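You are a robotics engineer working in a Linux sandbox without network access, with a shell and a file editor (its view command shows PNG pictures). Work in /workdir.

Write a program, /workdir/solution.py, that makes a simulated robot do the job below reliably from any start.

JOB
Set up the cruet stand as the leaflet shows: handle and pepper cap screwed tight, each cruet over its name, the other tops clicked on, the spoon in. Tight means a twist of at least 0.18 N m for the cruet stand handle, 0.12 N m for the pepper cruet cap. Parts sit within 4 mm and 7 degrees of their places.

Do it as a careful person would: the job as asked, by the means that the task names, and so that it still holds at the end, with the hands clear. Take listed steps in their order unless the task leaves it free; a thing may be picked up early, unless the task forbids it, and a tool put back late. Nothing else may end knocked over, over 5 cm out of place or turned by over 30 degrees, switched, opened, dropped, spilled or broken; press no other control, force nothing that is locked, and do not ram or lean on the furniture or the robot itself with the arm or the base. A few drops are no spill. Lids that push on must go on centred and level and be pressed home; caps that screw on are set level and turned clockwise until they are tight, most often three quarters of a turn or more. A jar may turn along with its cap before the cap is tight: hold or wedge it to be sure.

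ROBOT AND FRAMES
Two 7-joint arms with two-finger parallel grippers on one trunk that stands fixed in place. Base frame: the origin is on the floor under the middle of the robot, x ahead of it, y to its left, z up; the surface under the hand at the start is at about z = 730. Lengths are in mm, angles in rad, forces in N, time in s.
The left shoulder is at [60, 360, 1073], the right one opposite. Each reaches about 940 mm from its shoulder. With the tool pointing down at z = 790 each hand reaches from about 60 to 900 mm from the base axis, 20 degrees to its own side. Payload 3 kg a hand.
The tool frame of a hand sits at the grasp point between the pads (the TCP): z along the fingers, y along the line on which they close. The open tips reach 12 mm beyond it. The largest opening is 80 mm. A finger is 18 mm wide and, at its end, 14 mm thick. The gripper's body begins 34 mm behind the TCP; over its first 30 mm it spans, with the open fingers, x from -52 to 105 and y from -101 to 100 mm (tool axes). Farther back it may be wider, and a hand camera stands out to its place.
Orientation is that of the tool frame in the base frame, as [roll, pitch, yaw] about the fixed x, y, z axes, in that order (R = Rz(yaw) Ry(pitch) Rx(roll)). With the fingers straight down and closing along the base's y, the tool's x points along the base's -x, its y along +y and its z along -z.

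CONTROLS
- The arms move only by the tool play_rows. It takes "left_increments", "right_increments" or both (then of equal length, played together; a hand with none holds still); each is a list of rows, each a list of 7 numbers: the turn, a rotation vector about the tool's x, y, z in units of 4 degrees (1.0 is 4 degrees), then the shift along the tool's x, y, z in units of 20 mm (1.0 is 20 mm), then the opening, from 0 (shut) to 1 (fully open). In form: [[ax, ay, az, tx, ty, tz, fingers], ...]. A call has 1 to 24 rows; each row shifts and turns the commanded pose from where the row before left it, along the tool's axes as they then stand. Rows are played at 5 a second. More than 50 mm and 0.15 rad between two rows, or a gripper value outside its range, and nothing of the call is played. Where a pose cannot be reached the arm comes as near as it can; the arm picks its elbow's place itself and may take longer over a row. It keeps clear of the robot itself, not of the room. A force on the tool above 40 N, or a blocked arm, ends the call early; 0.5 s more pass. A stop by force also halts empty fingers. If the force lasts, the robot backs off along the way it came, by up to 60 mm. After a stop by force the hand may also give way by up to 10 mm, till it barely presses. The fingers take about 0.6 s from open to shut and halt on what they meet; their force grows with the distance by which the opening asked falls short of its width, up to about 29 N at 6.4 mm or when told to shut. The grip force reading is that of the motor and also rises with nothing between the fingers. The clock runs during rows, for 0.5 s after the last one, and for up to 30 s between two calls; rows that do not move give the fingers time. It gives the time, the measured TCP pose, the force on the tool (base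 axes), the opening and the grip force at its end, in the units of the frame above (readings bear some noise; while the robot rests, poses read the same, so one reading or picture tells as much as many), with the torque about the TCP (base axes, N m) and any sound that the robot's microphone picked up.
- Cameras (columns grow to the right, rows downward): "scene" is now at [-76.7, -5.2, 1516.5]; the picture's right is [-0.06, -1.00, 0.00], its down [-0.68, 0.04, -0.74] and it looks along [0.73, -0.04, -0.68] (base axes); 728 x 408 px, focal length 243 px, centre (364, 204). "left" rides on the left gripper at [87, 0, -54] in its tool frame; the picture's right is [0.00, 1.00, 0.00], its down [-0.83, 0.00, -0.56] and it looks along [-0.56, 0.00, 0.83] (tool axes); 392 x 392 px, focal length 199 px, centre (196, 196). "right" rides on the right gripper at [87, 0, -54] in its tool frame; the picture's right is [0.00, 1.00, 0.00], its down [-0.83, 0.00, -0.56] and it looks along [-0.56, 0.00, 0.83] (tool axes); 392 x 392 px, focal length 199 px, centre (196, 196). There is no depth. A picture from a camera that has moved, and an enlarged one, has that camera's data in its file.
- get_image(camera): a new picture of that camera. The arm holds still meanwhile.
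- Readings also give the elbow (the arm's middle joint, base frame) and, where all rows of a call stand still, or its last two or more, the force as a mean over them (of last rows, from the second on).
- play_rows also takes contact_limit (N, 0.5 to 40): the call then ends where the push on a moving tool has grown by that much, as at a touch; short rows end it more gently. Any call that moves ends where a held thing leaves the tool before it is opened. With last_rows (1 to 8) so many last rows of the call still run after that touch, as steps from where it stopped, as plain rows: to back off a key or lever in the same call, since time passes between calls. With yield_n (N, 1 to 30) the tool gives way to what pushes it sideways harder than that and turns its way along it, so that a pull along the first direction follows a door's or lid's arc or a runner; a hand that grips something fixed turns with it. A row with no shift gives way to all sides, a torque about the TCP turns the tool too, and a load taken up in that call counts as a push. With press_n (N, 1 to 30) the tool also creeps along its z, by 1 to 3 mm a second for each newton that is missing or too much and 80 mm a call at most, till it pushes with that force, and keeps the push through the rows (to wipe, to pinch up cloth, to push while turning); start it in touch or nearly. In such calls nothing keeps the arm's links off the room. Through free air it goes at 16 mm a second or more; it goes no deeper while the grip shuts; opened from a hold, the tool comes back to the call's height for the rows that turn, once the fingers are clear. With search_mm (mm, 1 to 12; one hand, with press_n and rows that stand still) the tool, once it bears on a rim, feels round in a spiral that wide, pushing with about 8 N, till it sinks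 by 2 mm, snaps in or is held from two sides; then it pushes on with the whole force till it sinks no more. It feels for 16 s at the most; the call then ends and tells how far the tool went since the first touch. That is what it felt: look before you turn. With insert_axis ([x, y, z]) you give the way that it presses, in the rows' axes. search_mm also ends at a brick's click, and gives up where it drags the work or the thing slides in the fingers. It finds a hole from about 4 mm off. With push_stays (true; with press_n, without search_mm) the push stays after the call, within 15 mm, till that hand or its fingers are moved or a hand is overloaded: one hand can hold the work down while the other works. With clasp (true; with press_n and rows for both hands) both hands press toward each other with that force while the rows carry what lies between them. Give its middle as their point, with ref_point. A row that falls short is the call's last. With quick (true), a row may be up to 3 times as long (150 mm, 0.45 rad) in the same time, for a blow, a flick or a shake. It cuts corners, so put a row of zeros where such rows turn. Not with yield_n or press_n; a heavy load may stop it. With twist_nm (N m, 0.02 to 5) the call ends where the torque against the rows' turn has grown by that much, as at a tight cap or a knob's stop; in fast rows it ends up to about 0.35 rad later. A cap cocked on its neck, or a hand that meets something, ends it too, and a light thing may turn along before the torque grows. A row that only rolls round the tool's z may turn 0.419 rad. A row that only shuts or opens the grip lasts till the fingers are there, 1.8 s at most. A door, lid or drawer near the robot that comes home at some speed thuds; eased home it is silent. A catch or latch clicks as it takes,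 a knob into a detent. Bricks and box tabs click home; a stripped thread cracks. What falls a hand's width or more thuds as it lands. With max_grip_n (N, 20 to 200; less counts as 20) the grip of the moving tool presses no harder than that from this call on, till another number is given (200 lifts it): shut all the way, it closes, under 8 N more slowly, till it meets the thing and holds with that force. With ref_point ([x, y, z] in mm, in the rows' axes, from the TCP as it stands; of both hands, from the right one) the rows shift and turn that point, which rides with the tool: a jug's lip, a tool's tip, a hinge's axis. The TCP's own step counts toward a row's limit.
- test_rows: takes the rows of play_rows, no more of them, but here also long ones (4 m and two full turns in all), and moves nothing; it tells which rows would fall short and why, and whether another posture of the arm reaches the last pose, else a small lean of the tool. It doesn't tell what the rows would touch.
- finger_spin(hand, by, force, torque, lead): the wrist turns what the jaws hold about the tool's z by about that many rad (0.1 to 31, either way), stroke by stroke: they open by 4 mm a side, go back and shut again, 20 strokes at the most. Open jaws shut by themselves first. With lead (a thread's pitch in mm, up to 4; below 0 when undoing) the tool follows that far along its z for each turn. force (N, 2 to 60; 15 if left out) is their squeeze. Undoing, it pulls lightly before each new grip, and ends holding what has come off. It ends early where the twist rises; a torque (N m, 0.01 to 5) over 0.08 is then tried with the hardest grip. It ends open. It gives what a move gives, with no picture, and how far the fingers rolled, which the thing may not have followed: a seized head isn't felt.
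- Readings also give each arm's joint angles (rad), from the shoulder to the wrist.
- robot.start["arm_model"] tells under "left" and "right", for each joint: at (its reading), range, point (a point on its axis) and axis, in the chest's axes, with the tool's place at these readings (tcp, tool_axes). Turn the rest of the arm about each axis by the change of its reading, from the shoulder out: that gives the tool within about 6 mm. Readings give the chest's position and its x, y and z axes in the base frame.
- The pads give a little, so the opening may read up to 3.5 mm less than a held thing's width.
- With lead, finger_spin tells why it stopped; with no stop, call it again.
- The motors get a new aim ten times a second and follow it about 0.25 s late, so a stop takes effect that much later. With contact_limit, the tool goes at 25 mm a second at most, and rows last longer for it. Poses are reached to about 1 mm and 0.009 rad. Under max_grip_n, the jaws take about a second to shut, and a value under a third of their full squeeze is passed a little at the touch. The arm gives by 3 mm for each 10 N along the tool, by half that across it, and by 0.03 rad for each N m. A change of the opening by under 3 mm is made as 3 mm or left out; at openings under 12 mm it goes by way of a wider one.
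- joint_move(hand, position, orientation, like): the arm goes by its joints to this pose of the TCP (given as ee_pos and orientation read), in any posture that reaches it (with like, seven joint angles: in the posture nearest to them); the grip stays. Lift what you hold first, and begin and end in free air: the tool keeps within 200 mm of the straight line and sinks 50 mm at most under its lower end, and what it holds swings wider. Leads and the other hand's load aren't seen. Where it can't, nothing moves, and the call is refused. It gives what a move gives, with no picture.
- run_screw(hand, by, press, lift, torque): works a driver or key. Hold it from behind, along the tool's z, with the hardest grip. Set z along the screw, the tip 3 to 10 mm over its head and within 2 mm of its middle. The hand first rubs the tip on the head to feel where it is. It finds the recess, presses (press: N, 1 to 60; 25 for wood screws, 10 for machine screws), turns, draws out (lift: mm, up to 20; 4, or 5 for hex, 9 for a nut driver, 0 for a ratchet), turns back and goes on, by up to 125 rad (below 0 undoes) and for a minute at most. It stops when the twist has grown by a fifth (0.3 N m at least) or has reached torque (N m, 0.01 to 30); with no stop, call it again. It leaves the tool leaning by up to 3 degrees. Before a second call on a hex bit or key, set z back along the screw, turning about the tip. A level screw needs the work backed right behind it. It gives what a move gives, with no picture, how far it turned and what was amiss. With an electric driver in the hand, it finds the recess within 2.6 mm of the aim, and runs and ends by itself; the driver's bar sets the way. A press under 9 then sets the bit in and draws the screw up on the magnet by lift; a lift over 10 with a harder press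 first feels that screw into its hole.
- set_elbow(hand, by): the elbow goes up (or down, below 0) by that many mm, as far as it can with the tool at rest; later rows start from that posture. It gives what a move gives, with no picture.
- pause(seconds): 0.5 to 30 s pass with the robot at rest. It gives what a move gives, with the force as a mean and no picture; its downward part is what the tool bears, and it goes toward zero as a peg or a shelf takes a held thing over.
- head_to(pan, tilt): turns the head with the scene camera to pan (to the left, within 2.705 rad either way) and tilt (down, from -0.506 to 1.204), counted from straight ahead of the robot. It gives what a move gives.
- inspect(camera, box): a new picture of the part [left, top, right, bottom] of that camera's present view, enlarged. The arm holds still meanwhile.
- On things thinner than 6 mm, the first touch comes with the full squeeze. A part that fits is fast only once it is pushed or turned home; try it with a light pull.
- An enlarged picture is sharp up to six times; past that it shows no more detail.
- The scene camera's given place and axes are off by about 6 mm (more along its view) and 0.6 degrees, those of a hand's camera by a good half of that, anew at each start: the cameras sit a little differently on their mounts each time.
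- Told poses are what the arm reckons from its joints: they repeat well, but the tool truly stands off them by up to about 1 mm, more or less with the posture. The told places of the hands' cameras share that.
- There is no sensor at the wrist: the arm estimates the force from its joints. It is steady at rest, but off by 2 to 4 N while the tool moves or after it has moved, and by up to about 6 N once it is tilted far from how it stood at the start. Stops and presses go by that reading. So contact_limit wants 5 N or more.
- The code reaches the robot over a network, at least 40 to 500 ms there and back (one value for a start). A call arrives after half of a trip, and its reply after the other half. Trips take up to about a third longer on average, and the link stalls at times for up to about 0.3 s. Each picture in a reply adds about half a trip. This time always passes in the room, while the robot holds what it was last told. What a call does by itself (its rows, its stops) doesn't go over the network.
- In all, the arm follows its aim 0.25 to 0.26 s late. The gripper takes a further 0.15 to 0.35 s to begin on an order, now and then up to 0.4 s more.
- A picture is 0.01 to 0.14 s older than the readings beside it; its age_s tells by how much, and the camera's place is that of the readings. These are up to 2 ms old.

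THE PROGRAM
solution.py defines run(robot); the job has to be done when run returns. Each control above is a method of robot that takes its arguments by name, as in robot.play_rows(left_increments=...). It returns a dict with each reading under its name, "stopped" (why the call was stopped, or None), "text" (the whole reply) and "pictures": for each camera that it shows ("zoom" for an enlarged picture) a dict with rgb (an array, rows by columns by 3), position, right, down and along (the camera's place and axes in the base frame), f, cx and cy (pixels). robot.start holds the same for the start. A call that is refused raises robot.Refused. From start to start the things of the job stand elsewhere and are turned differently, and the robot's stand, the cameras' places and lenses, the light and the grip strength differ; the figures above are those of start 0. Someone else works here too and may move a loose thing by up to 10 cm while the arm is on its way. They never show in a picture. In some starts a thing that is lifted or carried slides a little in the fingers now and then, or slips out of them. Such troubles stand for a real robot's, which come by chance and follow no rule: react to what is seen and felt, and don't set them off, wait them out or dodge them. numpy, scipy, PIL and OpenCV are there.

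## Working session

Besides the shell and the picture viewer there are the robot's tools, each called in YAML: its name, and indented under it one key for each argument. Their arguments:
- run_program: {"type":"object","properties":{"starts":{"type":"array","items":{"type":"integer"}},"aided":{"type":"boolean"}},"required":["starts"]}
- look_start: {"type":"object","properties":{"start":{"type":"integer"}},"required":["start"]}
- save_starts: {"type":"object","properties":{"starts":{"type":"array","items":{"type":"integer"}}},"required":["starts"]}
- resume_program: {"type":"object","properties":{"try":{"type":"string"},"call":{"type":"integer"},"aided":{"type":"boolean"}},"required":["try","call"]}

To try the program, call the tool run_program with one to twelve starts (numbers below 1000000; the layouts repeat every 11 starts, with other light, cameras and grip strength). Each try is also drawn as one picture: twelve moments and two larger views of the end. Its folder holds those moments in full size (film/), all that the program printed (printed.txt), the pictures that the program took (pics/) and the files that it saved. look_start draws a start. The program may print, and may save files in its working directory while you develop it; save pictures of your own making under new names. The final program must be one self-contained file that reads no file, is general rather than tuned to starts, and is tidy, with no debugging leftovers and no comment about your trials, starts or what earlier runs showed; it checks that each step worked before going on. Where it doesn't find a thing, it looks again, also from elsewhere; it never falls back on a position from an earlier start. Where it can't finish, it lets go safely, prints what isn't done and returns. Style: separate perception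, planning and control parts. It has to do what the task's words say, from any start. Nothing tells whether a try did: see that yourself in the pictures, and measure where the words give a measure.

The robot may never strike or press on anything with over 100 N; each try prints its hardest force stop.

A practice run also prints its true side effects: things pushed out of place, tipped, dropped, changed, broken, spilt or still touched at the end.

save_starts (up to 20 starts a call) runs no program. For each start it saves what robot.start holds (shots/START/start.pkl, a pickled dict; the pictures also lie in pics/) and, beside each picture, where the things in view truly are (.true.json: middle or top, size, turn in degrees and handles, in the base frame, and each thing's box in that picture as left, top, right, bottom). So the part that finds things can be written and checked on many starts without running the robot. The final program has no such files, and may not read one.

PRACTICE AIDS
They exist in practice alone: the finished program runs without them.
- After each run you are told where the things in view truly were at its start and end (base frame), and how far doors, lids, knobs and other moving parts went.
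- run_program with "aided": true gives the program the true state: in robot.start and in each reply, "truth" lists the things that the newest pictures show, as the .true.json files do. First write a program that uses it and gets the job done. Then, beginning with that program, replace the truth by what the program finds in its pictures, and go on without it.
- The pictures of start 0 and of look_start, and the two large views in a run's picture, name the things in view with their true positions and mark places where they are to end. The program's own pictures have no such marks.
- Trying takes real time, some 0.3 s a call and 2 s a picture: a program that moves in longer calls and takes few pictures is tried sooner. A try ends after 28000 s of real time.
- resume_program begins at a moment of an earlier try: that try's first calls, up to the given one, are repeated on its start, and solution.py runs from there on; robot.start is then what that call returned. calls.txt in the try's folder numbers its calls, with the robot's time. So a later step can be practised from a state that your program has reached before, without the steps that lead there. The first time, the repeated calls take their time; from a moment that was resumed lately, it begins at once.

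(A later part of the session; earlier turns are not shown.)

```bash
cd /workdir && cat src/c_perception.py
```

```text
# =============================================================================
# Perception
# =============================================================================

CREAM_LEVEL = np.array([215.0, 208.0, 190.0])
# How the hues look once the cream name disc reads CREAM_LEVEL: the mean and the spread of the
# logarithms of red over green and of green over blue.  Steel stands for all greys.
HUES = [(YELLOW, 0.18, 0.08, 1.20, 0.30), (YELLOW, 0.12, 0.08, 0.72, 0.13),
        (RED, 1.10, 0.35, 0.09, 0.09), (RED, 0.42, 0.15, 0.11, 0.07),
        (STEEL, 0.03, 0.06, 0.11, 0.085), (BLUE, -0.22, 0.15, -0.47, 0.18),
        (WOOD, 0.25, 0.06, 0.38, 0.06), (WOOD, 0.42, 0.09, 0.52, 0.09),
        (BAIZE, -0.37, 0.13, 0.28, 0.08)]


def colour_shares(rgb):
    """How well each pixel goes with each colour; brightness tells greys apart, and yellow from its glow."""
    r, g, b = np.moveaxis(np.log(rgb + np.float32(12)), -1, 0)
    shares = np.zeros((CLEAR + 1,) + r.shape, np.float32)
    for colour, warm, warm_spread, yellow, yellow_spread in HUES:
        off = ((r - g - warm) / warm_spread) ** 2 + ((g - b - yellow) / yellow_spread) ** 2
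        shares[colour] += (1 + off / 6) ** -4
    shares /= shares.sum(0)
    light = (r + g + b) / 3
    shares[YELLOW] *= np.interp(light, (3.6, 4.3), (0, 1))
    shares[JET] = (shares[STEEL] + shares[WOOD]) * np.interp(light, (3.8, 4.3), (1, 0))
    shares[BLACK] = shares[STEEL] * np.interp(light, (2.75, 3.15, 4.6, 5.1), (0, 1, 1, 0))
    shares[GREY] = shares[STEEL] * np.interp(light, (2.75, 3.15, 5.2, 5.5), (0, 1, 1, 0))
    shares[[STEEL, CREAM]] = shares[STEEL] * np.interp(light, (3.7, 4.5), (0, 1))
    return np.moveaxis(shares, 0, -1)


def sample(image, pixels):
    flat = pixels.reshape(-1, pixels.shape[-2], 2).astype(np.float32) - 0.5
    found = cv2.remap(image, flat, None, cv2.INTER_LINEAR, borderMode=cv2.BORDER_REPLICATE)
    return found.reshape(pixels.shape[:-1] + image.shape[2:])


def told_pose(picture):
    axes = np.stack([picture["right"], picture["down"], picture["along"]], 1)
    return pose_of(Rotation.from_matrix(axes).as_matrix(), picture["position"])


class Camera:
    """A hand's camera: its told place on the tool, how far that is off, and its colour gains."""

    def __init__(self, picture, tool):
        self.mount = inverse(tool) @ told_pose(picture)
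        self.f, self.size = picture["f"], len(picture["rgb"])
        self.error, self.gain = np.eye(4), np.ones(3, np.float32)


Edges = namedtuple("Edges", "point normal offset weight length")


class View:
    """One picture of a hand's camera."""

    def __init__(self, camera, picture, tool, opening, load=None):
        self.camera, self.tool, self.riders = camera, tool, gripper_bodies(tool, opening)
        if load:
            self.riders.append(Body(load.shape, tool @ load.pose))
        self.told, self.f = told_pose(picture), picture["f"]
        self.centre = np.array([picture["cx"], picture["cy"]])
        self.rgb = cv2.GaussianBlur(np.asarray(picture["rgb"], np.float32), None, 0.7)
        self.size, self.shares, self.masks = np.array(self.rgb.shape[1::-1]), None, {}

    @property
    def pose(self):
        return self.told @ self.camera.error

    def project(self, points):
        """The pixels of points, and how many pixels a millimetre takes there."""
        local = carry(inverse(self.pose), points)
        scale = self.f / np.maximum(local[..., 2:], 1)
        return local[..., :2] * scale + self.centre, scale[..., 0]

    def shows(self, points, border=3):
        pixels, _ = self.project(points)
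        return ((pixels > border) & (pixels < self.size - border)).all(-1)

    def meets(self, body, rays, limit, margin):
        eye = carry(inverse(body.pose), self.pose[:3, 3])
        return body.shape.blocks(eye, rays @ body.pose[:3, :3], limit, margin)

    def colour_map(self, bodies):
        """The colours' shares, all zero beyond the picture and where known things are."""
        if self.shares is None:
            self.shares = (colour_shares(self.rgb * self.camera.gain) * 255).astype(np.uint8)
            self.shares[..., CLEAR] = 255
        cells = np.stack(np.meshgrid(*(np.arange(2, n, 4) for n in self.size)), -1)
        rays = unit(np.dstack([(cells - self.centre) / self.f, np.ones(cells.shape[:2])]))
        rays, free = rays.reshape(-1, 3) @ self.pose[:3, :3].T, True
        for body in self.riders + bodies:
            key = body.shape, body.pose.tobytes()
            if key not in self.masks:
                self.masks[key] = self.meets(body, rays, np.inf, 1.0)
            free = free & ~self.masks[key]
        free = cv2.resize(free.reshape(cells.shape[:2]).astype(np.uint8), tuple(self.size))
        return np.pad(self.shares * free[..., None], ((1, 1), (1, 1), (0, 0)))

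    def visible_outline(self, body, bodies):
        lines = body.shape.outline(carry(inverse(body.pose), self.pose[:3, 3]), body.pose[2, :3])
        points = carry(body.pose, lines.point)
        rays = points - self.pose[:3, 3]
        seen = self.shows(points)
        for other in [rider for rider in self.riders if rider.shape is not body.shape] + bodies:
            seen &= ~self.meets(other, unit(rays), np.linalg.norm(rays, axis=1) - 2.5, 0.7)
        return selected(lines, seen)

    def edges(self, lines, pose, reach):
        """For each outline point, the best edge in the picture within a reach of it."""
        points, normals = carry(pose, lines.point), lines.outward @ pose[:3, :3].T
        pixels, scale = self.project(points)
        across = (self.project(points + normals)[0] - pixels)[:, None]
        pixel = 1 / scale[:, None]
        step = np.maximum(reach / 12, 0.35 * pixel)
        offsets = step * np.arange(-13, 14)
        fine, wide = np.maximum(step, 0.8 * pixel), np.maximum(step + 1.7 * pixel, 0.7)
        inner, before, after, outer = sample(self.rgb, pixels[:, None] + across * np.stack(
            [offsets + side for side in (-wide, -fine, fine, wide)])[..., None]) * self.camera.gain
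        slope = np.linalg.norm(after - before, axis=-1)
        contrast = np.linalg.norm(outer - inner, axis=-1) / (30 + (outer + inner).mean(-1) / 2)
        rows = np.arange(len(points))
        within, without = colour_shares(np.stack([inner, outer]))[:, rows, :, lines.inside].swapaxes(0, 1)
        plain = lines.inside[:, None] == CLEAR
        agreement = np.where(plain, 0.8, 0.1 + 0.3 * within + 0.6 * np.maximum(within - without, 0))
        merit = (agreement * contrast ** 2 / (contrast ** 2 + 0.15 ** 2))[:, 1:-1]
        merit *= (slope[:, 1:-1] >= slope[:, :-2]) & (slope[:, 1:-1] > slope[:, 2:])
        best = (merit * np.exp(-(offsets[:, 1:-1] / (reach + pixel)) ** 2)).argmax(1)
        a, b, c = (slope[rows, best + k] for k in range(3))
        peak = np.clip((a - c) / (2 * (a + c - 2 * b) - 1e-6), -0.5, 0.5)
        return Edges(points, normals, step[:, 0] * (best - 12 + peak), merit[rows, best],
                     lines.length * np.where(plain[:, 0], 0.35, 1))

    def noise(self, point):
        """How far an edge near a point may lie off for the picture's own reasons."""
        return 0.15 + (0.5 + 0.0012 * self.f) / self.project(point)[1]


def twist_rows(edges, about):
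    """How edges move along their normals for a shift (mm) and a turn (degrees) about a point."""
    return np.hstack([edges.normal, np.radians(np.cross(edges.point - about, edges.normal))])


def twisted(twist, about):
    size = np.linalg.norm(twist[3:])
    return shift(twist[:3]) @ turn(twist[3:] / (size + 1e-12), size, about)


def trust(edges, residual, tolerance):
    return edges.weight * edges.length / (1 + (residual / tolerance) ** 2) ** 2


Fit = namedtuple("Fit", "pose support seen")
LOOSE = (20, 20, 20, 25, 25, 25)
LEVEL = (20, 20, 1e-3, 1e-4, 1e-4, 25)
IN_HAND, SLIDING = (0.8, 0.7, 0.8, 0.4, 0.8, 0.4), (3, 0.7, 3, 0.7, 5, 0.7)
SEATED, UNSURE = (0.6, 0.6, 0.3, 0.5, 0.5, 0.5), (1.5, 1.5, 2, 2, 2, 2)
FAR, NEAR = (6, 4, 2.5, 1.5, 1), (2.5, 1.5, 1)
NOTHING = Fit(None, 0, 0)
LEAST_SUPPORT, STAND_SUPPORT, STRAY_SUPPORT, PLAIN_SUPPORT = 0.2, 0.32, 0.4, 0.5
CLEAR_EVIDENCE, SOME_EVIDENCE = 1.35, 1.15
FLOORS = np.array([0, 6, 12, 17])


def fit(body, views, bodies, spread=LOOSE, reaches=FAR, axes=np.eye(3), about=None):
    """Moves a body till its outline lies on the pictures' edges.

    `spread` tells how far it may shift along and turn about the given axes.  The result's
    support is the part of the visible outline that has an edge; `seen` is that outline's length.
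    """
    shape, pose = body
    about = carry(pose, shape.centre) if about is None else about
    prior = np.zeros((8, 7))
    prior[:6, :6] = np.kron(np.eye(2), axes.T) / np.reshape(spread, (6, 1))
    prior[6, 6] = 1 / shape.vagueness
    prior[7, 3:6] = pose[:3, 2] * 10 * shape.is_round
    state, support, seen = np.zeros(7), 0, 0
    for reach in reaches:
        found = [(view, view.visible_outline(Body(shape, pose), bodies)) for view in views
                 if view.shows(about, -shape.radius * view.project(about)[1])]
        found = [(view.edges(lines, pose, reach), view.noise(about))
                 for view, lines in found if len(lines.point)]
        if not found:
            return Fit(body.pose, 0, 0)
        edges = joined([edges for edges, _ in found])
        noise = np.concatenate([np.full(len(e.point), noise) for e, noise in found])
        rows = np.hstack([twist_rows(edges, about + state[:3]), np.ones((len(noise), 1))])
        change = np.append(np.zeros(6), state[6])
        for _ in range(5):
            weight = trust(edges, edges.offset - rows @ change, 0.6 * reach + noise) / noise ** 2 / 10
            known = np.append(state[:6], 0)
            change = np.linalg.solve(rows.T * weight @ rows + prior.T @ prior,
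                                     rows.T * weight @ edges.offset - prior.T @ prior @ known)
        pose = twisted(change[:6], about + state[:3]) @ pose
        state, seen = known + change, edges.length.sum()
        support = trust(edges, edges.offset - rows @ change, 3 * noise).sum() / seen
    return Fit(pose, support, seen)


def rough_places(part, views, bodies, region, floors, count):
    """The poses at rest within a region that match the pictures' colours best, some for each tilt."""
    shape, grain, maps = part.shape, part.grain, [view.colour_map(bodies) for view in views]

    def read(k, pixels, moves, colour):
        """The shares of a colour and whether they are known, for each move of the pixels."""
        column, row = (np.clip(np.add.outer(*(np.clip(v[..., i], -9e3, 9e3).astype(np.int16)
                                              for v in (moves + 1, pixels + 0.5))),
                               0, maps[k].shape[1 - i] - 1) for i in (0, 1))
        index = (row.astype(np.int32) * maps[k].shape[1] + column) * (CLEAR + 1)
        return maps[k].take(index + np.int32(colour)), maps[k].take(index + CLEAR) > 0

    def scores(group, turns):
        middle, gain, looks = group.mean(0), 0, np.zeros((len(group), len(turns)))
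        for k, view in enumerate(views):
            if view.shows(middle, -shape.radius * view.project(middle)[1]):
                toward = unit(view.pose[:3, 3] - middle)
                points, outward, colours = map(
                    np.array, zip(*(shape.rough_outline(toward @ r, r[2]) for r in turns)))
                (inside, known_in), (outside, known_out) = (read(k, view.project(
                    middle + (points + side * grain * outward - part.anchor) @ turns.swapaxes(1, 2)
                )[0], view.project(group)[0] - view.project(middle)[0], colours)
                    for side in (-1.6, 2.2))
                known = known_in & known_out
                gain += (known * (inside.astype(np.int16) - outside)).mean(-1) / 255
                looks += known.mean(-1)
        return gain / (looks + 0.5)

    grid = np.stack(np.meshgrid(*(np.arange(a, b, 2.0 * grain) for a, b in zip(*region)), [0]), -1)
    kept = []
    for tilt in part.tilts:
        steps = 1 if shape.is_round and tilt % 180 == 0 else int(np.clip(1.6 * shape.radius, 24, 96))
        turns = (turn(UP, np.arange(steps) * 360 / steps) @ turn(X, tilt))[:, :3, :3]
        height = -((shape.points - part.anchor) @ turns[0, 2]).min()
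        anchors = np.concatenate([grid.reshape(-1, 3) + (floor + height) * UP for floor in floors])
        if grain == 1:
            votes, looks = np.sum([read(k, np.zeros(2), view.project(anchors)[0], part.colour)
                                   for k, view in enumerate(views)], 0)
            votes = votes / 255 / (looks + 0.3)
            anchors = anchors[np.argsort(-votes)[:min((votes > 0.35).sum(), 8000)]]
        cells, found, distinct = anchors[:, :2] // (40 * np.sqrt(grain)) @ (1, 1000), [], []
        for cell in np.unique(cells):
            group = anchors[cells == cell]
            table = scores(group, turns)
            i, j = np.unravel_index(np.argsort(-table, None)[:40], table.shape)
            found += zip(table[i, j], pose_of(turns[j], group[i] - turns[j] @ part.anchor))
        for score, pose in sorted(found, key=lambda entry: -entry[0]):
            if len(distinct) < count and all(apart(shape, pose, old) > 10 * grain for _, old in distinct):
                distinct.append((score, pose))
        kept += distinct
    least = max([0.02] + [0.4 * score for score, _ in kept])
    return [pose for score, pose in kept if score > least]


def apart(shape, a, b):
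    """How far the ends of a shape's axis lie from each other in two poses."""
    ends = [(0, 0, 0), 2 * shape.centre * UP]
    return np.linalg.norm(carry(a, ends) - carry(b, ends), axis=1).max()


def middlemost(shape, poses):
    return min(poses, key=lambda pose: sum(apart(shape, pose, other) for other in poses))


def gap(body, bodies):
    """The least distance from a body to the others; below zero where it reaches into them."""
    points = carry(body.pose, body.shape.points)
    return min((shape.distance(carry(inverse(pose), points)).min() for shape, pose in bodies),
               default=np.inf)


def fit_resting(part, pose, views, bodies, board, reaches=FAR):
    """Fits a part as it usually rests on the ground, or freely if that explains clearly more."""
    shape, ground = part.shape, [Body(BOARD, board), Body(TABLE, board)]
    free = fit(Body(shape, pose), views, bodies, LOOSE, reaches)
    fits = [free._replace(support=free.support * 0.8 - 0.01 * abs(
        gap(Body(shape, free.pose), bodies + ground)))]
    for start in (free.pose, pose):
        axis, centre = start[:3, 2], carry(start, shape.centre)
        tilt = min(part.tilts, key=lambda usual: abs(usual - angle_between(axis, UP)))
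        level = turn(UP, heading(np.cross(UP, axis) if tilt % 180 else start[:3, 0])) @ turn(X, tilt)
        level = lowered(shape, placed(level, centre - carry(level, shape.centre)),
                        floor_under(centre, board))
        rest = fit(Body(shape, level), views, bodies, LEVEL, reaches[1:])
        if gap(Body(shape, rest.pose), bodies + ground) > -2:
            fits.append(rest._replace(support=rest.support * (1 if tilt == part.tilts[0] else 0.9)))
            if rest.support > fits[0].support:
                break
    return max(fits, key=merit)


def floor_under(point, board):
    """The height of the board's or the table's top at a point."""
    on_board = (np.abs(carry(inverse(board), point)[:2]) < BOARD.solids[0].half[:2]).all()
    return board[2, 3] + BOARD_THICKNESS * on_board


def merit(found):
    return found.support * found.seen ** 0.3


def balance(camera, view, base):
    """Sets a camera's colour gains from the cream name disc."""
    _, i, j = NAMES["mustard cruet"]
    ring = Turned.spun([12, PLATE], np.arange(40) * np.pi / 20) + (i * PITCH, j * PITCH, 0)
    camera.gain = (CREAM_LEVEL / np.percentile(
        sample(view.rgb, view.project(carry(base, ring))[0]), 65, 0)).astype(np.float32)


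def calibrate(camera, views, base):
    """Fits a camera's mount and the base's pose to pictures of the names from several sides.

    Gives the base's pose, and whether all the pictures agree with it.
    """
    prior = np.diag(1 / np.array([50, 50, 6, 1e-4, 1e-4, 20, 4, 4, 4, 0.5, 0.5, 0.5]) ** 2)
    camera.error, state = np.eye(4), np.zeros(12)
    for reach in (12, 8, 5, 3, 2, 1.5, 1):
        found, rows = [], []
        for view in views:
            lines = view.visible_outline(Body(BASE, base), [])
            found.append(view.edges(selected(lines, lines.inside != STEEL), base, reach))
            rows.append(np.hstack([twist_rows(found[-1], base[:3, 3]), -twist_rows(
                found[-1], view.pose[:3, 3]) @ np.kron(np.eye(2), view.pose[:3, :3])]))
        edges, rows, change = joined(found), np.vstack(rows), np.zeros(12)
        for _ in range(4):
            weight = trust(edges, edges.offset - rows @ change, reach + 0.5) / 2
            change = np.linalg.solve(rows.T * weight @ rows + prior,
                                     rows.T * weight @ edges.offset - prior @ state)
        base = twisted(change[:6], base[:3, 3]) @ base
        camera.error, state = camera.error @ twisted(change[6:], np.zeros(3)), state + change
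    fits = [fit(Body(BASE, base), [view], [], LEVEL, FAR) for view in views]
    return base, all(apart(BASE, one.pose, base) < 3 and one.support > 0.3 for one in fits)


def find_large(name, views, bodies, region, floor):
    """The best fit of the base, the board or the leaflet, which all stand level."""
    part = PARTS[name]
    return max((fit(Body(part.shape, pose), views, bodies, LEVEL, (20, 10) * (part.grain > 1) + FAR)
                for pose in rough_places(part, views, bodies, region, [floor], 3)),
               key=merit, default=NOTHING)


def square(centre, reach):
    return centre[:2] - reach, centre[:2] + reach


# grip: the part's pose in the tool frame.  fits: all such poses found since it was taken, or last slid.
Held = namedtuple("Held", "name hand width grip fits")


class Scene:
    """What is known of where the things are."""

    def __init__(self):
        self.parts, self.poses, self.held = dict(PARTS), {}, None
        self.on_stand, self.supports = ["base"], {}

    def body(self, name):
        return Body(self.parts[name].shape, self.poses[name])

    def centre(self, name):
        return carry(self.poses[name], self.parts[name].shape.centre)

    def load(self, hand):
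        """What a hand holds, in its tool frame."""
        held = self.held
        return Body(self.parts[held.name].shape, held.grip) if held and held.hand == hand else None

    def loose(self):
        return [name for name in self.poses if self.parts[name].host and name not in self.on_stand]

    def fixed(self, *shapes):
        return [Body(shape, self.poses["board"]) for shape in shapes if "board" in self.poses]

    def things(self, *without):
        """Everything that rests on the board or the table."""
        without += ("board", self.held and self.held.name)
        return self.fixed(HOLDERS) + [self.body(name) for name in self.poses if name not in without]

    def obstacles(self, *without):
        return self.things(*without) + self.fixed(BOARD, TABLE)

    def seat(self, name):
        part = self.parts[name]
        return self.poses[part.host] @ part.seat

    def hold(self, name, hand, width, grip):
        self.held = Held(name, hand, width, grip, [grip])

    def drop(self, tool):
        """Notes that the held part has left the hand, and so lies somewhere below."""
        name, pose = self.held.name, tool @ self.held.grip
        floor = floor_under(pose[:3, 3], self.poses["board"])
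        self.poses[name], self.held = lowered(self.parts[name].shape, pose, floor), None

    def uncap(self):
        """Notes that the hand holds the pepper cap alone, and that its cruet has to be looked for."""
        name, held = "pepper cruet", self.held
        self.parts[name] = PARTS[name]
        self.poses["pepper cap"] = self.seat("pepper cap")
        self.hold("pepper cap", held.hand, held.width, held.grip @ PARTS["pepper cap"].seat)
        del self.poses[name]

    def move_stand(self, pose):
        change = pose @ inverse(self.poses["base"])
        self.poses.update({name: change @ self.poses[name] for name in self.on_stand})

    def refit_board(self, views):
        board = self.poses["board"]
        self.poses["board"] = fit(assembled(board, self.fixed(BOARD, HOLDERS)), views, [], LEVEL).pose

    def standing(self, name):
        """An upright thing as it stands on the ground; the base comes with all that is on it."""
        names = self.on_stand if name == "base" else [name]
        shape, pose = assembled(self.poses[name], map(self.body, names)) if names[1:] else self.body(name)
        floor = floor_under(pose[:3, 3], self.poses["board"])
        return Body(shape, raised(pose, floor - pose[2, 3])), self.things(*names)

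    def track(self, name, views):
        """Fits an upright thing near its last place, and tells whether the last picture shows it there.

        Seen from the side, its height is left a little free: there an arm's own error shows most.
        """
        body, bodies = self.standing(name)
        steep = unit(views[-1].pose[:3, 3] - self.centre(name))[2]
        found = fit(body, views, bodies, (*LEVEL[:2], 2.3 - 2 * steep ** 2, *LEVEL[3:5], 1.5))
        last = fit(Body(body.shape, found.pose), views[-1:], bodies, UNSURE, NEAR)
        moved = apart(body.shape, found.pose, body.pose) > 5
        if (found.support < (STAND_SUPPORT if moved else LEAST_SUPPORT)
                or last.support < LEAST_SUPPORT and last.seen > 0.6 * found.seen / len(views)):
            return False
        if name == "base":
            self.move_stand(found.pose)
        self.poses[name] = found.pose
        return True

    def find_stand(self, views):
        """Searches round the stand's last place for it."""
        (shape, base), bodies = self.standing("base")
        part = PARTS["base"]._replace(shape=shape, grain=2)
        starts = rough_places(part, views, bodies, square(base[:3, 3], 180), [base[2, 3]], 4)
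        found = max((fit(Body(shape, pose), views, bodies, LEVEL, (10,) + FAR)
                     for pose in [base, *starts]), key=merit)
        if found.support > STAND_SUPPORT:
            self.move_stand(found.pose)
        return found.support > STAND_SUPPORT

    def search(self, part, views, bodies, region, guesses=(), leaning=False):
        """The best fit of a part at rest within a region; it may also lean on something."""
        board, searched = self.poses["board"], part._replace(tilts=part.tilts + (30, 60, 110) * leaning)
        starts = rough_places(searched, views, bodies, region, board[2, 3] + FLOORS, 3)
        best = max((fit_resting(part, pose, views, bodies, board) for pose in [*starts, *guesses]),
                   key=merit, default=NOTHING)
        if best.support and abs(best.pose[2, 2]) < 0.7:
            ends = carry(best.pose, part.shape.coloured)
            end_for_end = turn(UP, 180, (ends.min(0) + ends.max(0)) / 2) @ best.pose
            best = max(best, fit_resting(part, end_for_end, views, bodies, board), key=merit)
        return best

    def find(self, name, views, region, leaning=False):
        """Searches a region for a loose part, and tells whether it is there."""
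        found = self.search(self.parts[name], views, self.things(name), region,
                            [self.poses[name]] if name in self.poses else [], leaning)
        if found.support > LEAST_SUPPORT:
            self.poses[name], self.supports[name] = found.pose, found.support
        return found.support > LEAST_SUPPORT

    def still_there(self, name, views):
        """Whether a loose part shows as well as it did, unless the pictures hardly show its place."""
        found = fit(self.body(name), views, self.things(name), LEVEL, NEAR)
        return (found.seen < 5 * self.parts[name].shape.radius
                or found.support > 0.6 * self.supports.get(name, 0.4))

    def refit(self, name, views):
        """Refines a loose part's pose, and tells whether the last picture still shows it there."""
        part, bodies = self.parts[name], self.things(name)
        fits = (fit(self.body(name), views[-1:], bodies, *how) for how in ((UNSURE, NEAR), (LEVEL, FAR)))
        last = max((one for one in fits if apart(part.shape, one.pose, self.poses[name]) < 6),
                   key=merit, default=NOTHING)
        if last.support < max(LEAST_SUPPORT, 0.5 * self.supports.get(name, 0)):
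            return False
        self.poses[name] = fit_resting(part, last.pose, views, bodies, self.poses["board"]).pose
        return True

    def looks_otherwise(self, name, views):
        """Whether another way of lying there explains the pictures clearly better."""
        part, pose, bodies = self.parts[name], self.poses[name], self.things(name)
        other = self.search(part, views, bodies, square(carry(pose, part.anchor), 30))
        return (merit(other) > 1.15 * merit(fit(self.body(name), views, bodies, UNSURE, NEAR))
                and apart(part.shape, other.pose, pose) > 10)

    def track_host(self, name, views):
        """Fits a part that is to take another one, and tells whether it is still there."""
        there = self.track("base" if name in self.on_stand else name, views)
        if there and name in self.on_stand[1:]:
            self.poses[name] = fit(Body(self.parts[name].shape, self.seat(name)), views,
                                   self.things(name), SEATED, NEAR).pose
        return there

    def is_seated(self, name, views, tolerance):
        """Fits a part at its seat, and tells whether it sits there."""
        shape, seat = self.parts[name].shape, self.seat(name)
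        found = fit(Body(shape, seat), views, self.things(name), UNSURE)
        there = found.support > LEAST_SUPPORT
        seated = there and apart(shape, found.pose, seat) < tolerance + 4 * shape.vagueness
        self.poses[name] = seat if seated else found.pose if there else self.poses[name]
        return seated

    def notice_strays(self, views):
        """Takes those parts off the stand's list that clearly show somewhere else, the last one first."""
        for name in self.on_stand[:0:-1]:
            seated = fit(self.body(name), views, self.things(name), UNSURE)
            if seated.support > PLAIN_SUPPORT or name in (self.parts[top].host for top in self.on_stand):
                continue
            found = self.search(self.parts[name], views, self.things(), square(self.centre(name), 250))
            if (found.support > max(STRAY_SUPPORT, seated.support)
                    and found.seen > 8 * self.parts[name].shape.radius):
                self.on_stand.remove(name)
                self.poses[name] = found.pose

    def refit_held(self, view, evidence=CLEAR_EVIDENCE):
        """Fits the held part to a picture.  It counts as having slid only if that fits better by a
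        factor, and never when it is seen along its axis, where a slide hardly shows.
        """
        held, tool = self.held, view.tool
        shape, down = self.parts[held.name].shape, -UP + tool[2, 1] * tool[:3, 1]
        pose = tool @ held.fits[0]

        def fitted(slide, spread):
            return fit(Body(shape, shift(slide * down) @ pose), [view], [], spread, FAR,
                       tool[:3, :3], tool[:3, 3])

        best = firm = fitted(0, IN_HAND)
        sight = unit(carry(pose, shape.centre) - view.pose[:3, 3])
        for slide in range(0, 40, 8) if abs(sight @ pose[:3, 2]) < 0.92 else ():
            found = fitted(slide, SLIDING)
            if found.support > max(LEAST_SUPPORT, evidence * (1 + slide / 50) * best.support):
                best = found
            if best.support > 0.8 * self.supports.get(held.name, 0.4) or angle_between(sight, down) < 25:
                break
        if best.support > LEAST_SUPPORT:
            fits = held.fits * (best is firm) + [inverse(tool) @ best.pose]
            self.held = held._replace(grip=middlemost(shape, fits[:-4:-1]), fits=fits)
        self.poses[held.name] = tool @ self.held.grip
        return best
```

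```bash
cd /workdir && cat src/d_planning.py
```

```text
# =============================================================================
# Planning
# =============================================================================

HANDS = {"left": 1, "right": -1}
AMPLE, TIGHT = 12.0, 2.5    # gaps between the robot and other things: plenty, and the least
PLAY = 5.0                  # gap between an open finger and the thing that it takes or leaves
RUN_UP = 50.0               # the open hand comes and goes this far along its fingers
DROPS = (3.0, 10.0)         # how far above the board a thing may be let go: as a rule, and at most
CAP_GRIP, CAP_STROKE = 75.0, 110.0      # the fingers' height on the pepper cruet, and their turn
BOW_GRIP = 109.0                        # their height on the handle
STROKE_ENDS = {"left": -205.0, "right": -50.0}  # how far clockwise a hand turns from above
ARM_RADII = np.array([50, 55, 62, 62, 58, 58, 62])


class Kinematics:
    """The postures of one arm, in closed form for a row of angles of its last joint."""

    UPPER, FORE, BEND, OFFSET, HAND = 316.0, 384.0, 82.5, 88.0, 207.0

    def __init__(self, start, hand):
        model = self.model = start["arm_model"][hand]
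        self.chest = shift(start["chest position"])
        self.shoulder = carry(self.chest, model["point"][0])
        self.limits = np.array(model["range"])
        self.signs = np.where((np.arange(7) % 2 == 0) & (hand == "left"), -1, 1)

    def tool_at(self, joints):
        model, pose = self.model, self.chest
        for axis, change, point in zip(model["axis"], joints - model["at"], model["point"]):
            pose = pose @ turn(axis, np.degrees(change), point)
        return pose @ pose_of(np.transpose(model["tool_axes"]), model["tcp"])

    def room(self, joints):
        return np.minimum(joints - self.limits[:, 0], self.limits[:, 1] - joints).min(-1)

    def postures(self, tools, count):
        """Joint angles, room to the joints' limits, wrist, elbow and wrist axis of each."""
        def inner(a, b):
            return dot(a, b)[..., None]

        def swing(a, b, axis):
            return np.arctan2(inner(np.cross(a, b), axis), inner(a, b))

        x, y, z, tcp = (tools[:, None, :3, i] for i in range(4))
        q7 = np.linspace(*self.limits[6], count + 2)[None, 1:-1, None] * self.signs[6]
        side = np.sin(q7) * y - np.cos(q7) * x
        wrist = tcp - self.HAND * z - self.OFFSET * side - self.shoulder
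        upper, fore = np.hypot(self.UPPER, self.BEND), np.hypot(self.FORE, self.BEND)
        stretch = (inner(wrist, wrist) - upper ** 2 - fore ** 2) / (2 * upper * fore)
        q4 = (np.arccos(np.clip(stretch, -1, 1)) + np.arctan2(self.BEND, self.UPPER)
              + np.arctan2(self.BEND, self.FORE))
        along = self.FORE + self.UPPER * np.cos(q4) + self.BEND * np.sin(q4)
        across = self.BEND * np.cos(q4) - self.UPPER * np.sin(q4) - self.BEND
        cosine = along / np.hypot(inner(wrist, z), inner(wrist, side))
        wrist_axis, found = np.cross(side, z), []
        for flip in (1, -1):
            q6 = np.arctan2(inner(wrist, side), inner(wrist, z))
            q6 = (q6 + flip * np.arccos(np.clip(cosine, -1, 1)) + 1.5) % (2 * np.pi) - 1.5
            forearm = np.cos(q6) * z + np.sin(q6) * side
            normal = (wrist - along * forearm) / across
            elbow_axis = np.cross(forearm, normal)
            arm = np.cos(q4) * forearm - np.sin(q4) * normal
            q1, q2 = np.arctan2(arm[..., 1:2], arm[..., :1]), np.arccos(np.clip(arm[..., 2:], -1, 1))
            elbow = self.UPPER * arm + self.BEND * np.cross(elbow_axis, arm)
            for q1, q2 in ((q1, q2), (q1 - np.pi * np.sign(q1), -q2)):
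                q3 = swing(np.concatenate([-np.sin(q1), np.cos(q1), 0 * q1], -1), elbow_axis, arm)
                q5 = swing(elbow_axis, wrist_axis, forearm)
                joints = np.concatenate([q1, q2, q3, q4, q5, q6, q7 + 0 * q1], -1) * self.signs
                room = np.minimum(self.room(joints), q4[..., 0] - 0.55)
                found.append((joints, np.where(np.maximum(stretch, cosine)[..., 0] < 1, room, -1),
                              wrist + self.shoulder, elbow + self.shoulder, wrist_axis))
        return [np.concatenate(field, 1) for field in zip(*found)]

    def best(self, tools, near=None, count=36):
        """The easiest posture for each tool pose: its joints, its room and balls round the arm."""
        tools = np.reshape(tools, (-1, 4, 4))
        joints, room, wrist, elbow, axis = self.postures(tools, count)
        strain = (np.abs(joints) @ [0.2, 0, 0.2, 0, 0.08, 0, 0] - 3 * np.minimum(room, 0.4)
                  - elbow[..., 2] / 500 + 20 * (room < 0.05))
        if near is not None:
            strain += 0.3 * np.abs(joints - near).sum(-1)
        pick = np.arange(len(tools)), strain.argmin(1)
        wrist, elbow, axis = wrist[pick], elbow[pick], axis[pick]
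        balls = np.stack([*(tools[:, :3, 3] - back * tools[:, :3, 2] for back in (195, 245)),
                          wrist + 30 * axis, wrist - 30 * axis,
                          *(wrist + (elbow - wrist) * part for part in (0.2, 0.4, 0.7))], 1)
        return joints[pick], room[pick], balls

    def keeps_posture(self, joints, start, end):
        """Whether the joints can go smoothly along a straight way, and have room at its end."""
        for choices, room in zip(*self.postures(subdivide([start, end], 40, 8), 72)[:2]):
            steps = np.where(room > 0.05, np.abs(choices - joints).max(-1), np.inf)
            if steps.min() > 0.6:
                return False
            joints = choices[(steps - 0.5 * np.minimum(room, 0.4)).argmin()]
        return self.room(joints) > min(0.25, self.best(end)[1][0] - 0.05)


def gripper_points():
    """Points on the shut gripper, the side to which each opens, and the extra room it needs."""
    palm, finger = (np.concatenate([carry(s.place, s.surface(spacing)) for s in shape.solids])
                    for shape, spacing in ((PALM, 15), (FINGER, 6)))
    palm, finger = palm[PALM.distance(palm) > -1], finger[FINGER.distance(finger) > -1]
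    side = np.repeat([0, 1, -1], [len(palm), len(finger), len(finger)])
    return np.vstack([palm, finger, finger * (1, -1, 1)]), side, 4.0 * (side == 0)


HAND_POINTS, HAND_SIDES, HAND_SLACK = gripper_points()


def least_gaps(points, slack, bodies):
    """For each row of points, the least gap to the bodies; the flat ground may come nearer."""
    flat = np.float32(points).reshape(-1, 3)
    slack, columns = np.broadcast_to(slack, points.shape[:-1]).ravel(), flat.T.copy()
    gaps, reach = np.full(len(flat), AMPLE), slack.max() + AMPLE
    low, high = columns.min(1), columns.max(1)
    for shape, pose in bodies:
        corners = carry(pose, shape.corners)
        start, end = corners.min(0) - reach, corners.max(0) + reach
        if (start < high).all() and (end > low).all():
            near = np.flatnonzero((columns[2] < end[2]) & (columns[1] > start[1]) & (
                columns[1] < end[1]) & (columns[0] > start[0]) & (columns[0] < end[0]))
            found = shape.distance(carry(inverse(pose), flat[near])) - slack[near]
            gaps[near] = np.minimum(gaps[near], found + 1.5 * (shape in (BOARD, TABLE)))
    return gaps.reshape(points.shape[:-1]).min(-1)


def hand_gaps(tools, openings, bodies):
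    """The least gap between the gripper and the bodies, for each tool pose."""
    halves, gaps = np.broadcast_to(openings, len(tools)) / 2, np.empty(len(tools))
    for i in range(0, len(tools), 200):
        batch = slice(i, i + 200)
        points = HAND_POINTS + np.multiply.outer(np.outer(halves[batch], HAND_SIDES), Y)
        gaps[batch] = least_gaps(carry(tools[batch], points), HAND_SLACK, bodies)
    return gaps


Grasps = namedtuple("Grasps", "tool width cost")        # the tool's pose in the part's frame
Station = namedtuple("Station", "pose lift")            # a part at rest, and its way up from there
Access = namedtuple("Access", "cost tool joints")       # for each grasp and side, at a station
Move = namedtuple("Move", "name hand width source target station", defaults=(None, None))
STRAIGHT_UP = np.outer([20, 50, 90], UP)


def grasps_of(part):
    """The ways to hold a part between the pads with nothing else of the gripper touching it."""
    found = []
    for low, high, radius in part.bands:
        line = np.outer(np.arange(low, high, 0.25), UP)
        spots = [(0, 3), (0, 7)] + [(0, 9), (4, 8), (-4, 8)] * (high - low < 25)
        spots += [(0, 10), (6.5, 10), (-6.5, 10), (7, 5), (-7, 5)] * (high - low < 12)
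        heights = np.linspace(low, high, 2 * max(1, round((high - low) / 16)) + 1)[1::2]
        for height, lean, roll, (across, along) in product(heights, range(0, 170, 10), (0, 180), spots):
            tool = shift(0, 0, height) @ pointing(0, lean, roll) @ shift(-across, 0, -along)
            on_pad = carry(inverse(tool), line)
            touch = 0.25 * ((np.abs(on_pad[:, 0]) < 8.5) & (np.abs(on_pad[:, 2] - 3) < 8.5)).sum()
            if touch >= 4.5:
                found.append((tool, 2 * radius, 5 / touch + 0.04 * np.hypot(across, along - 3)
                              + (0.5 + 1.2 * (40 < lean < 140)) * (roll == 0)
                              + abs(height - part.shape.centre[2] - 10) / 150))
    for roll, across, along in product((0, 180), (-4, 0, 4), (3, 7)) if part.length else ():
        found.append((shift(0, 0, part.length / 2) @ turn(X, 90) @ turn(Y, 90) @ turn(UP, roll)
                      @ shift(across, 0, -along), part.length, 1.5 + 0.04 * abs(across)))
    grasps = Grasps(*map(np.array, zip(*found)))
    itself = [Body(part.shape, turn(UP, -part.spins[0]))]
    fitting = hand_gaps(grasps.tool, grasps.width + 2, itself) > 0.3
    for back in (0, 8, 16, 30):
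        fitting &= hand_gaps(drawn_back(grasps.tool, back), grasps.width + 2 * PLAY, itself) > 2
    return selected(grasps, fitting)


def presses_of(part):
    """The ways to push on a part's top with the shut fingers: by their ends, edge or side."""
    leans, top = np.array([0, 20, 35, 50, 70, 90]), shift(0, 0, part.shape.points[:, 2].max())
    tools = [top @ pointing(0, lean, 180) @ shift(9 * (lean > 0), 0, -4 if lean == 90 else -12)
             for lean in leans]
    return Grasps(np.array(tools), np.full(len(leans), 2.0), 3.0 * (leans % 90 > 0))


def seat_station(part, host, post):
    """A part's seat on its host; the way up leads away from the stand's post, under the handle."""
    pose = host @ part.seat
    away = (pose[:3, 3] - post) * (1, 1, 0)
    aside = 30 * unit(away) * (np.linalg.norm(away) > 10)
    return Station(pose, np.array([part.depth / 2 * UP, (part.depth + 6) * UP, *(
        aside + (part.depth + rise) * UP for rise in (16, 50, 90, 130))]))


def carried_along(part, tool, old, new):
    """The tool pose for the same grasp once a part is known to be at a new pose."""
    spin, period = heading((inverse(new) @ old)[:3, 0]), part.spins[1] - part.spins[0]
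    if period >= 90:
        spin = period * round(spin / period)
    return new @ turn(UP, spin) @ inverse(old) @ tool


def from_above(cruet):
    """The right hand's pose on the pepper cap at the start of a stroke."""
    return placed(pointing(70, 0), cruet[:3, 3] + CAP_GRIP * UP)


def side_grip(cruet):
    """The left hand's pose on the body of the lifted pepper cruet."""
    return drawn_back(placed(pointing(-75, 105), carry(cruet, 18 * UP)), 3)


def looking_at(camera, point, attitude, distance, aim=(0, -0.18)):
    """The tool pose that shows a point at a distance, at a place in the picture (focal lengths)."""
    mount = attitude @ camera.mount
    return placed(attitude, point - distance * mount[:3, :3] @ unit([*aim, 1]) - mount[:3, 3])


def calibration_poses(camera, side, point):
    views = [(-20, 30, 180, 260), (-85, 40, 180, 270), (15, 55, 180, 270),
             (0, 35, 180, 340, (0.6, -0.3)), (0, 35, 180, 340, (-0.6, -0.3)), (-30, 5, 180, 260),
             (-70, 10, 0, 300), (0, 0, 0, 300)]
    return [looking_at(camera, point, pointing(side * azimuth, lean, roll), *rest)
            for azimuth, lean, roll, *rest in views]


def overview_poses(camera, point):
    """Pairs of tool poses that show a point from above, the closest first."""
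    for lean, distance in ((32, 330), (42, 360), (50, 420), (20, 360)):
        for middle in (0, 0.25, -0.25):
            yield [looking_at(camera, point, pointing(0, lean, 180), distance, (middle + aside, -0.18))
                   for aside in (-0.25, 0.25)]


class Planner:
    """Chooses hands, grasps, put-down spots, viewpoints and the ways between them."""

    def __init__(self, start):
        self.arms = {hand: Kinematics(start, hand) for hand in HANDS}
        self.known_grasps, self.shunned = {}, []

    def grasps(self, part):
        if part.shape not in self.known_grasps:
            self.known_grasps[part.shape] = grasps_of(part)
        return self.known_grasps[part.shape]

    def strain(self, hand, tools, bodies):
        """An arm's cost and joints at tool poses; no cost is higher than out of reach or blocked."""
        joints, room, balls = self.arms[hand].best(tools, count=12)
        gaps = least_gaps(balls, ARM_RADII, bodies)
        cost = 4 * np.maximum(0.4 - room, 0) + 0.05 * (AMPLE - gaps)
        for other, tool in self.shunned:
            alike = np.linalg.norm((tools - tool)[:, :3] * (1, 1, 1, 0.02), axis=(1, 2)) < 0.6
            cost += 3 * alike * (other == hand)
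        return np.where((room > 0.1) & (gaps > TIGHT), cost, np.inf), joints

    def access(self, part, grasps, station, bodies, wanted=True):
        """How well each hand can take a part from a station, or leave it there, with each grasp."""
        tools = station.pose @ turn(UP, part.spins) @ grasps.tool[:, None]
        count, tools = tools.shape[:2], tools.reshape(-1, 4, 4)
        widths = np.repeat(grasps.width, count[1])
        gaps = np.where(np.repeat(wanted & (grasps.width > 0), count[1]) & (tools[:, 2, 2] < 0.3)
                        & (np.abs(tools[:, 2, 1]) < 0.75), AMPLE, 0)
        itself = [Body(part.shape, station.pose)]
        stages = [(back, 0 * UP, []) for back in (0, 15, 32)]
        stages += [(RUN_UP, rise * UP, itself) for rise in (0, 40, 85)]
        stages += [(0, offset, []) for offset in station.lift]
        for back, offset, more in stages:
            live = np.flatnonzero(gaps > TIGHT)
            gaps[live] = np.minimum(gaps[live], hand_gaps(
                shift(offset) @ drawn_back(tools[live], back), widths[live] + 2 * PLAY, bodies + more))
        live, found = np.flatnonzero(gaps > TIGHT), {}
        movable = [body for body in bodies if body.shape is not HOLDERS]
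        live = live[hand_gaps(tools[live], widths[live] - 2, movable) > 1]
        for hand in HANDS:
            cost, joints = np.full(len(tools), np.inf), np.zeros((len(tools), 7))
            if len(live):
                strain, joints[live] = self.strain(hand, tools[live], bodies)
                above, _ = self.strain(hand, raised(drawn_back(tools[live], RUN_UP), 100), [])
                cost[live] = (6 / gaps[live] + 3 * np.abs(tools[live, 2, 1]) + 0.5 * tools[live, 2, 2]
                              + strain + above / 2)
            found[hand] = Access(*(a.reshape(count + a.shape[1:]) for a in (cost, tools, joints)))
        return found

    @staticmethod
    def link(name, grasps, source, target, station):
        """The cheapest move with one hand and one grasp between two stations, if there is any."""
        least, move = np.inf, None
        for hand in source:
            a, b = source[hand], target[hand]
            costs = (grasps.cost[:, None, None] + a.cost[:, :, None] + b.cost[:, None]
                     + 0.2 * np.linalg.norm(a.joints[:, :, None] - b.joints[:, None], axis=-1))
            i, j, k = np.unravel_index(costs.argmin(), costs.shape)
            if costs[i, j, k] < least:
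                least = costs[i, j, k]
                move = Move(name, hand, grasps.width[i], a.tool[i, j], b.tool[i, k], station)
        return move

    @staticmethod
    def spots(part, board, bodies, liking):
        """Stations on free parts of the board; `liking` scores places."""
        shape, things = part.shape, [body for body in bodies if body.shape not in (BOARD, TABLE)]
        places = carry(board, [(x, y, BOARD_THICKNESS) for x in range(-110, 111, 10)
                               for y in range(-320, 321, 10)])
        room = np.min([thing.shape.distance(carry(inverse(thing.pose), places + 8 * UP))
                       for thing in things], 0) - np.hypot(*shape.points.T[:2]).max()
        for drop, tilt in product(DROPS, part.tilts):
            if drop > DROPS[0] and not tilt % 180:
                continue
            score = np.where(room > AMPLE, np.minimum(room, 60) + liking(places), -np.inf)
            for _ in range(6):
                place = places[score.argmax()]
                if not np.isfinite(score.max()):
                    break
                score[np.linalg.norm(places - place, axis=1) < 50] = -np.inf
                for azimuth in range(0, 360, 45 if tilt % 180 else 360):
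                    pose = shift(place) @ turn(UP, azimuth) @ turn(X, tilt) @ shift(-shape.centre)
                    pose = lowered(shape, pose, place[2] + drop)
                    on_board = np.abs(carry(inverse(board) @ pose, shape.corners)) < BOARD.solids[0].half
                    if gap(Body(shape, pose), things) > AMPLE and (on_board[:, :2].all() or not tilt):
                        yield Station(pose, STRAIGHT_UP)

    def departure(self, name, scene, bodies):
        """The grasps for a part, and the hands' access to it where it is now."""
        part, pose, held = scene.parts[name], scene.poses[name], scene.held
        grasps = self.grasps(part)
        if held:
            tool = turn(UP, -part.spins[0]) @ inverse(held.grip)
            grasps = joined([grasps, Grasps(tool[None], [held.width], [0])])
            cost = np.append(np.full(len(grasps.cost) - 1, np.inf), 0)[:, None]
            tools = np.tile(pose @ inverse(held.grip), (len(cost), 1, 1, 1))
            joints = self.arms[held.hand].best(tools[0])[0]
            return grasps, {held.hand: Access(cost, tools, joints[None])}
        others = [body for body in bodies if body.shape not in (BOARD, TABLE, HOLDERS, LEAFLET)]
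        rest = gap(Body(part.shape, pose), others)
        free = all(gap(Body(part.shape, raised(pose, rise)), others) > min(rest, 0) - 1.5
                   for rise in (5, 12, 25))
        return grasps, self.access(part, grasps, Station(pose, STRAIGHT_UP), bodies, free)

    def transfer(self, name, scene, stations, ignored=(), at_once=True):
        """The next move that takes a part to one of the stations, at once or by way of a spot."""
        part, bodies = scene.parts[name], scene.obstacles(name, *ignored)
        grasps, source = self.departure(name, scene, bodies)
        usable = np.any([np.isfinite(access.cost).any(1) for access in source.values()], 0)
        if not usable.any():
            return None
        for station in stations * at_once:
            move = self.link(name, grasps, source, self.access(part, grasps, station, bodies, usable),
                             station)
            if move:
                return move
        target = self.access(part, grasps, stations[0], bodies)
        if not any(np.isfinite(access.cost).any() for access in target.values()):
            return None
        board = scene.poses["board"]
        for spot in self.spots(part, board, bodies,
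                               lambda places: -np.abs(places[:, 1]) / 8 - places[:, 0] / 12):
            move = self.link(name, grasps, source, self.access(part, grasps, spot, bodies, usable), spot)
            rest = Station(lowered(part.shape, spot.pose, board[2, 3] + BOARD_THICKNESS), spot.lift)
            if move and self.link(name, grasps, self.access(part, grasps, rest, bodies), target, None):
                return move
        return None

    def clearing(self, name, scene, *places):
        """A move that takes a part to a spot away from some places."""
        def liking(spots):
            distances = np.linalg.norm(spots[:, None] - np.array(places), axis=-1).min(1)
            return np.minimum(distances, 190) - np.abs(spots[:, 1]) / 10 - spots[:, 0] / 4

        spots = list(self.spots(scene.parts[name], scene.poses["board"], scene.obstacles(name), liking))
        return self.transfer(name, scene, spots) if spots else None

    def next_move(self, name, scene, stations):
        """A move toward the stations, or else one that clears the way for it."""
        move = self.transfer(name, scene, stations)
        if move:
            return move
        places = scene.centre(name), stations[0].pose[:3, 3]
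        distances = {other: np.linalg.norm(scene.centre(other) - places, axis=1).min()
                     for other in scene.loose() if other != name}
        near = [other for other in sorted(distances, key=distances.get) if distances[other] < 170]
        for count in range(1, len(near) + 1):
            if self.transfer(name, scene, stations, near[:count]):
                return next(filter(None, (self.clearing(other, scene, *places)
                                          for other in near[count - 1::-1])), None)
        return None

    def pressing(self, name, scene, station):
        """The move that pushes a seated top home with the shut fingers."""
        presses = presses_of(scene.parts[name])
        access = self.access(scene.parts[name], presses, station, scene.obstacles(name))
        return self.link(name, presses, access, access, station)

    def hemmed_in(self, scene):
        """The loose parts that will be hard to get at once the stand is built up to their turn."""
        future = copy(scene)
        future.poses = dict(scene.poses)
        for name in [name for name in ORDER if name in future.loose()]:
            bodies = future.obstacles(name)
            if name != "handle" and "handle" in future.poses:
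                bodies.append(Body(PARTS["handle"].shape, future.poses["handle"] @ turn(UP, -35)))
            grasps, source = self.departure(name, future, bodies)
            if sum((grasps.cost[:, None] + access.cost < 5).sum() for access in source.values()) < 3:
                yield name
            if scene.parts[name].host in future.poses:
                future.poses[name] = future.seat(name)

    def turner(self, point):
        """The hand that works on a point from above with more ease, after the room in its joints."""
        return max((arm.best(placed(pointing(0, 0), point))[1][0], hand) for hand, arm in self.arms.items())

    def slide_nearer(self, scene):
        """The shortest free slide of the stand that lets a hand turn its handle, if it needs one."""
        (shape, base), things = scene.standing("base")
        for length, direction in product(range(0, 101, 20), turn(UP, (180, 135, 225))[:, :3, 0]):
            slide = shift(length * direction)
            if self.turner(carry(slide @ scene.seat("handle"), BOW_GRIP * UP))[0] > 0.15:
                if length == 0 or gap(Body(shape, slide @ base), things) > TIGHT:
                    return slide if length else None
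        return None

    def open_above(self, pose, scene):
        """Whether the pepper cruet, at a pose, stands where the right hand can turn a cap on it."""
        tools = from_above(pose) @ turn(UP, np.linspace(0, CAP_STROKE, 6))
        return pose[2, 2] > 0.99 and self.workable(
            "right", [*tools, raised(tools[0], 135), raised(tools[-1], 135)], 44,
            scene.obstacles("pepper cruet", "pepper cap")).all()

    def capping_spots(self, scene):
        """Stations for the pepper cruet that are open above, best to the right of the stand."""
        best = scene.centre("base") + (-90, -160, 0)
        spots = self.spots(scene.parts["pepper cruet"], scene.poses["board"],
                           scene.obstacles("pepper cruet"),
                           lambda places: -np.linalg.norm(places - best, axis=1) / 3)
        return [spot for spot in spots if self.open_above(spot.pose, scene)]

    def meeting(self, grip, bodies):
        """Where the right hand holds the cruet up, and where the left hand then takes its body."""
        for place in ((600, -60, 1010), (540, -60, 1010), (540, -60, 1070), (600, -60, 1090)):
            upper = placed(pointing(60, 0), place)
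            lower = side_grip(upper @ grip)
            if self.workable("left", [drawn_back(lower, back) for back in (0, 70, 150)], 70, bodies).all():
                return upper
        return None

    def escape(self, hand, tool, opening, bodies, load, post):
        """The freest way up and away from where a hand is."""
        aside, back = shift(30 * unit((tool[:3, 3] - post) * (1, 1, 0))), drawn_back(tool, RUN_UP)
        ways = [[back, raised(back, 60)]] * (not load) + [[raised(tool, 90)]]
        ways += [[raised(tool, rise), *(aside @ raised(tool, rise + more) for more in (10, 50))]
                 for rise in (5, 20, 46)]
        return max(ways, key=lambda way: np.minimum(6, self.gaps_along(
            hand, subdivide([tool, *way], 6, 8), opening, bodies, load)).min().round())

    def gaps_along(self, hand, tools, opening, bodies, load=None):
        """The least gap that arm, gripper and load leave to the bodies at each of the tool poses."""
        balls = self.arms[hand].best(tools, count=12)[2]
        gaps = np.minimum(hand_gaps(tools, opening, bodies), least_gaps(balls, ARM_RADII, bodies))
        if load:
            gaps = np.minimum(gaps, least_gaps(
                carry(tools @ load.pose, load.shape.points[::5]), 0, bodies))
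        return gaps

    def crossings(self, hand, start, end, opening, bodies, load):
        """Ways up, across and down between two tool poses that keep clear, the lowest first."""
        low = min(start[2, 3], end[2, 3])
        for height in np.arange(low, max(low, TABLE_HEIGHT + 370) + 60, 30):
            way = [raised(pose, max(height - pose[2, 3], 0)) for pose in (start, end)]
            if self.gaps_along(hand, subdivide(way[:1] + way, 20, 8), opening, bodies, load).min() > 9:
                yield way + [end]

    def staging(self, hand, tool):
        """A pose high up, near the robot and easy to reach, where an arm may change its posture."""
        (x, y, z), side = tool[:3, 3], HANDS[hand]
        poses = placed(tool, [(min(x, 570), side * max(side * y, least), max(z, TABLE_HEIGHT + 370))
                              for least in (-30, 60, 150, 240)])
        return poses[np.minimum(self.arms[hand].best(poses)[1], 0.25).argmax()]

    def stops(self, hand, start, end, scene):
        """High and free tool poses, with their joints, on the way from one posture to another."""
        for joints in np.linspace(start, end, 8)[1:-1]:
            tool = self.arms[hand].tool_at(joints)
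            tool = raised(tool, max(TABLE_HEIGHT + 330 - tool[2, 3], 0))
            if self.gaps_along(hand, tool[None], 80, scene.obstacles(), scene.load(hand))[0] > 9:
                yield tool, joints

    def workable(self, hand, tools, opening, bodies):
        """Which of the tool poses an arm reaches with plenty of room."""
        tools = np.array(tools)
        return np.isfinite(self.strain(hand, tools, bodies)[0]) & (hand_gaps(tools, opening, bodies) > 9)
```

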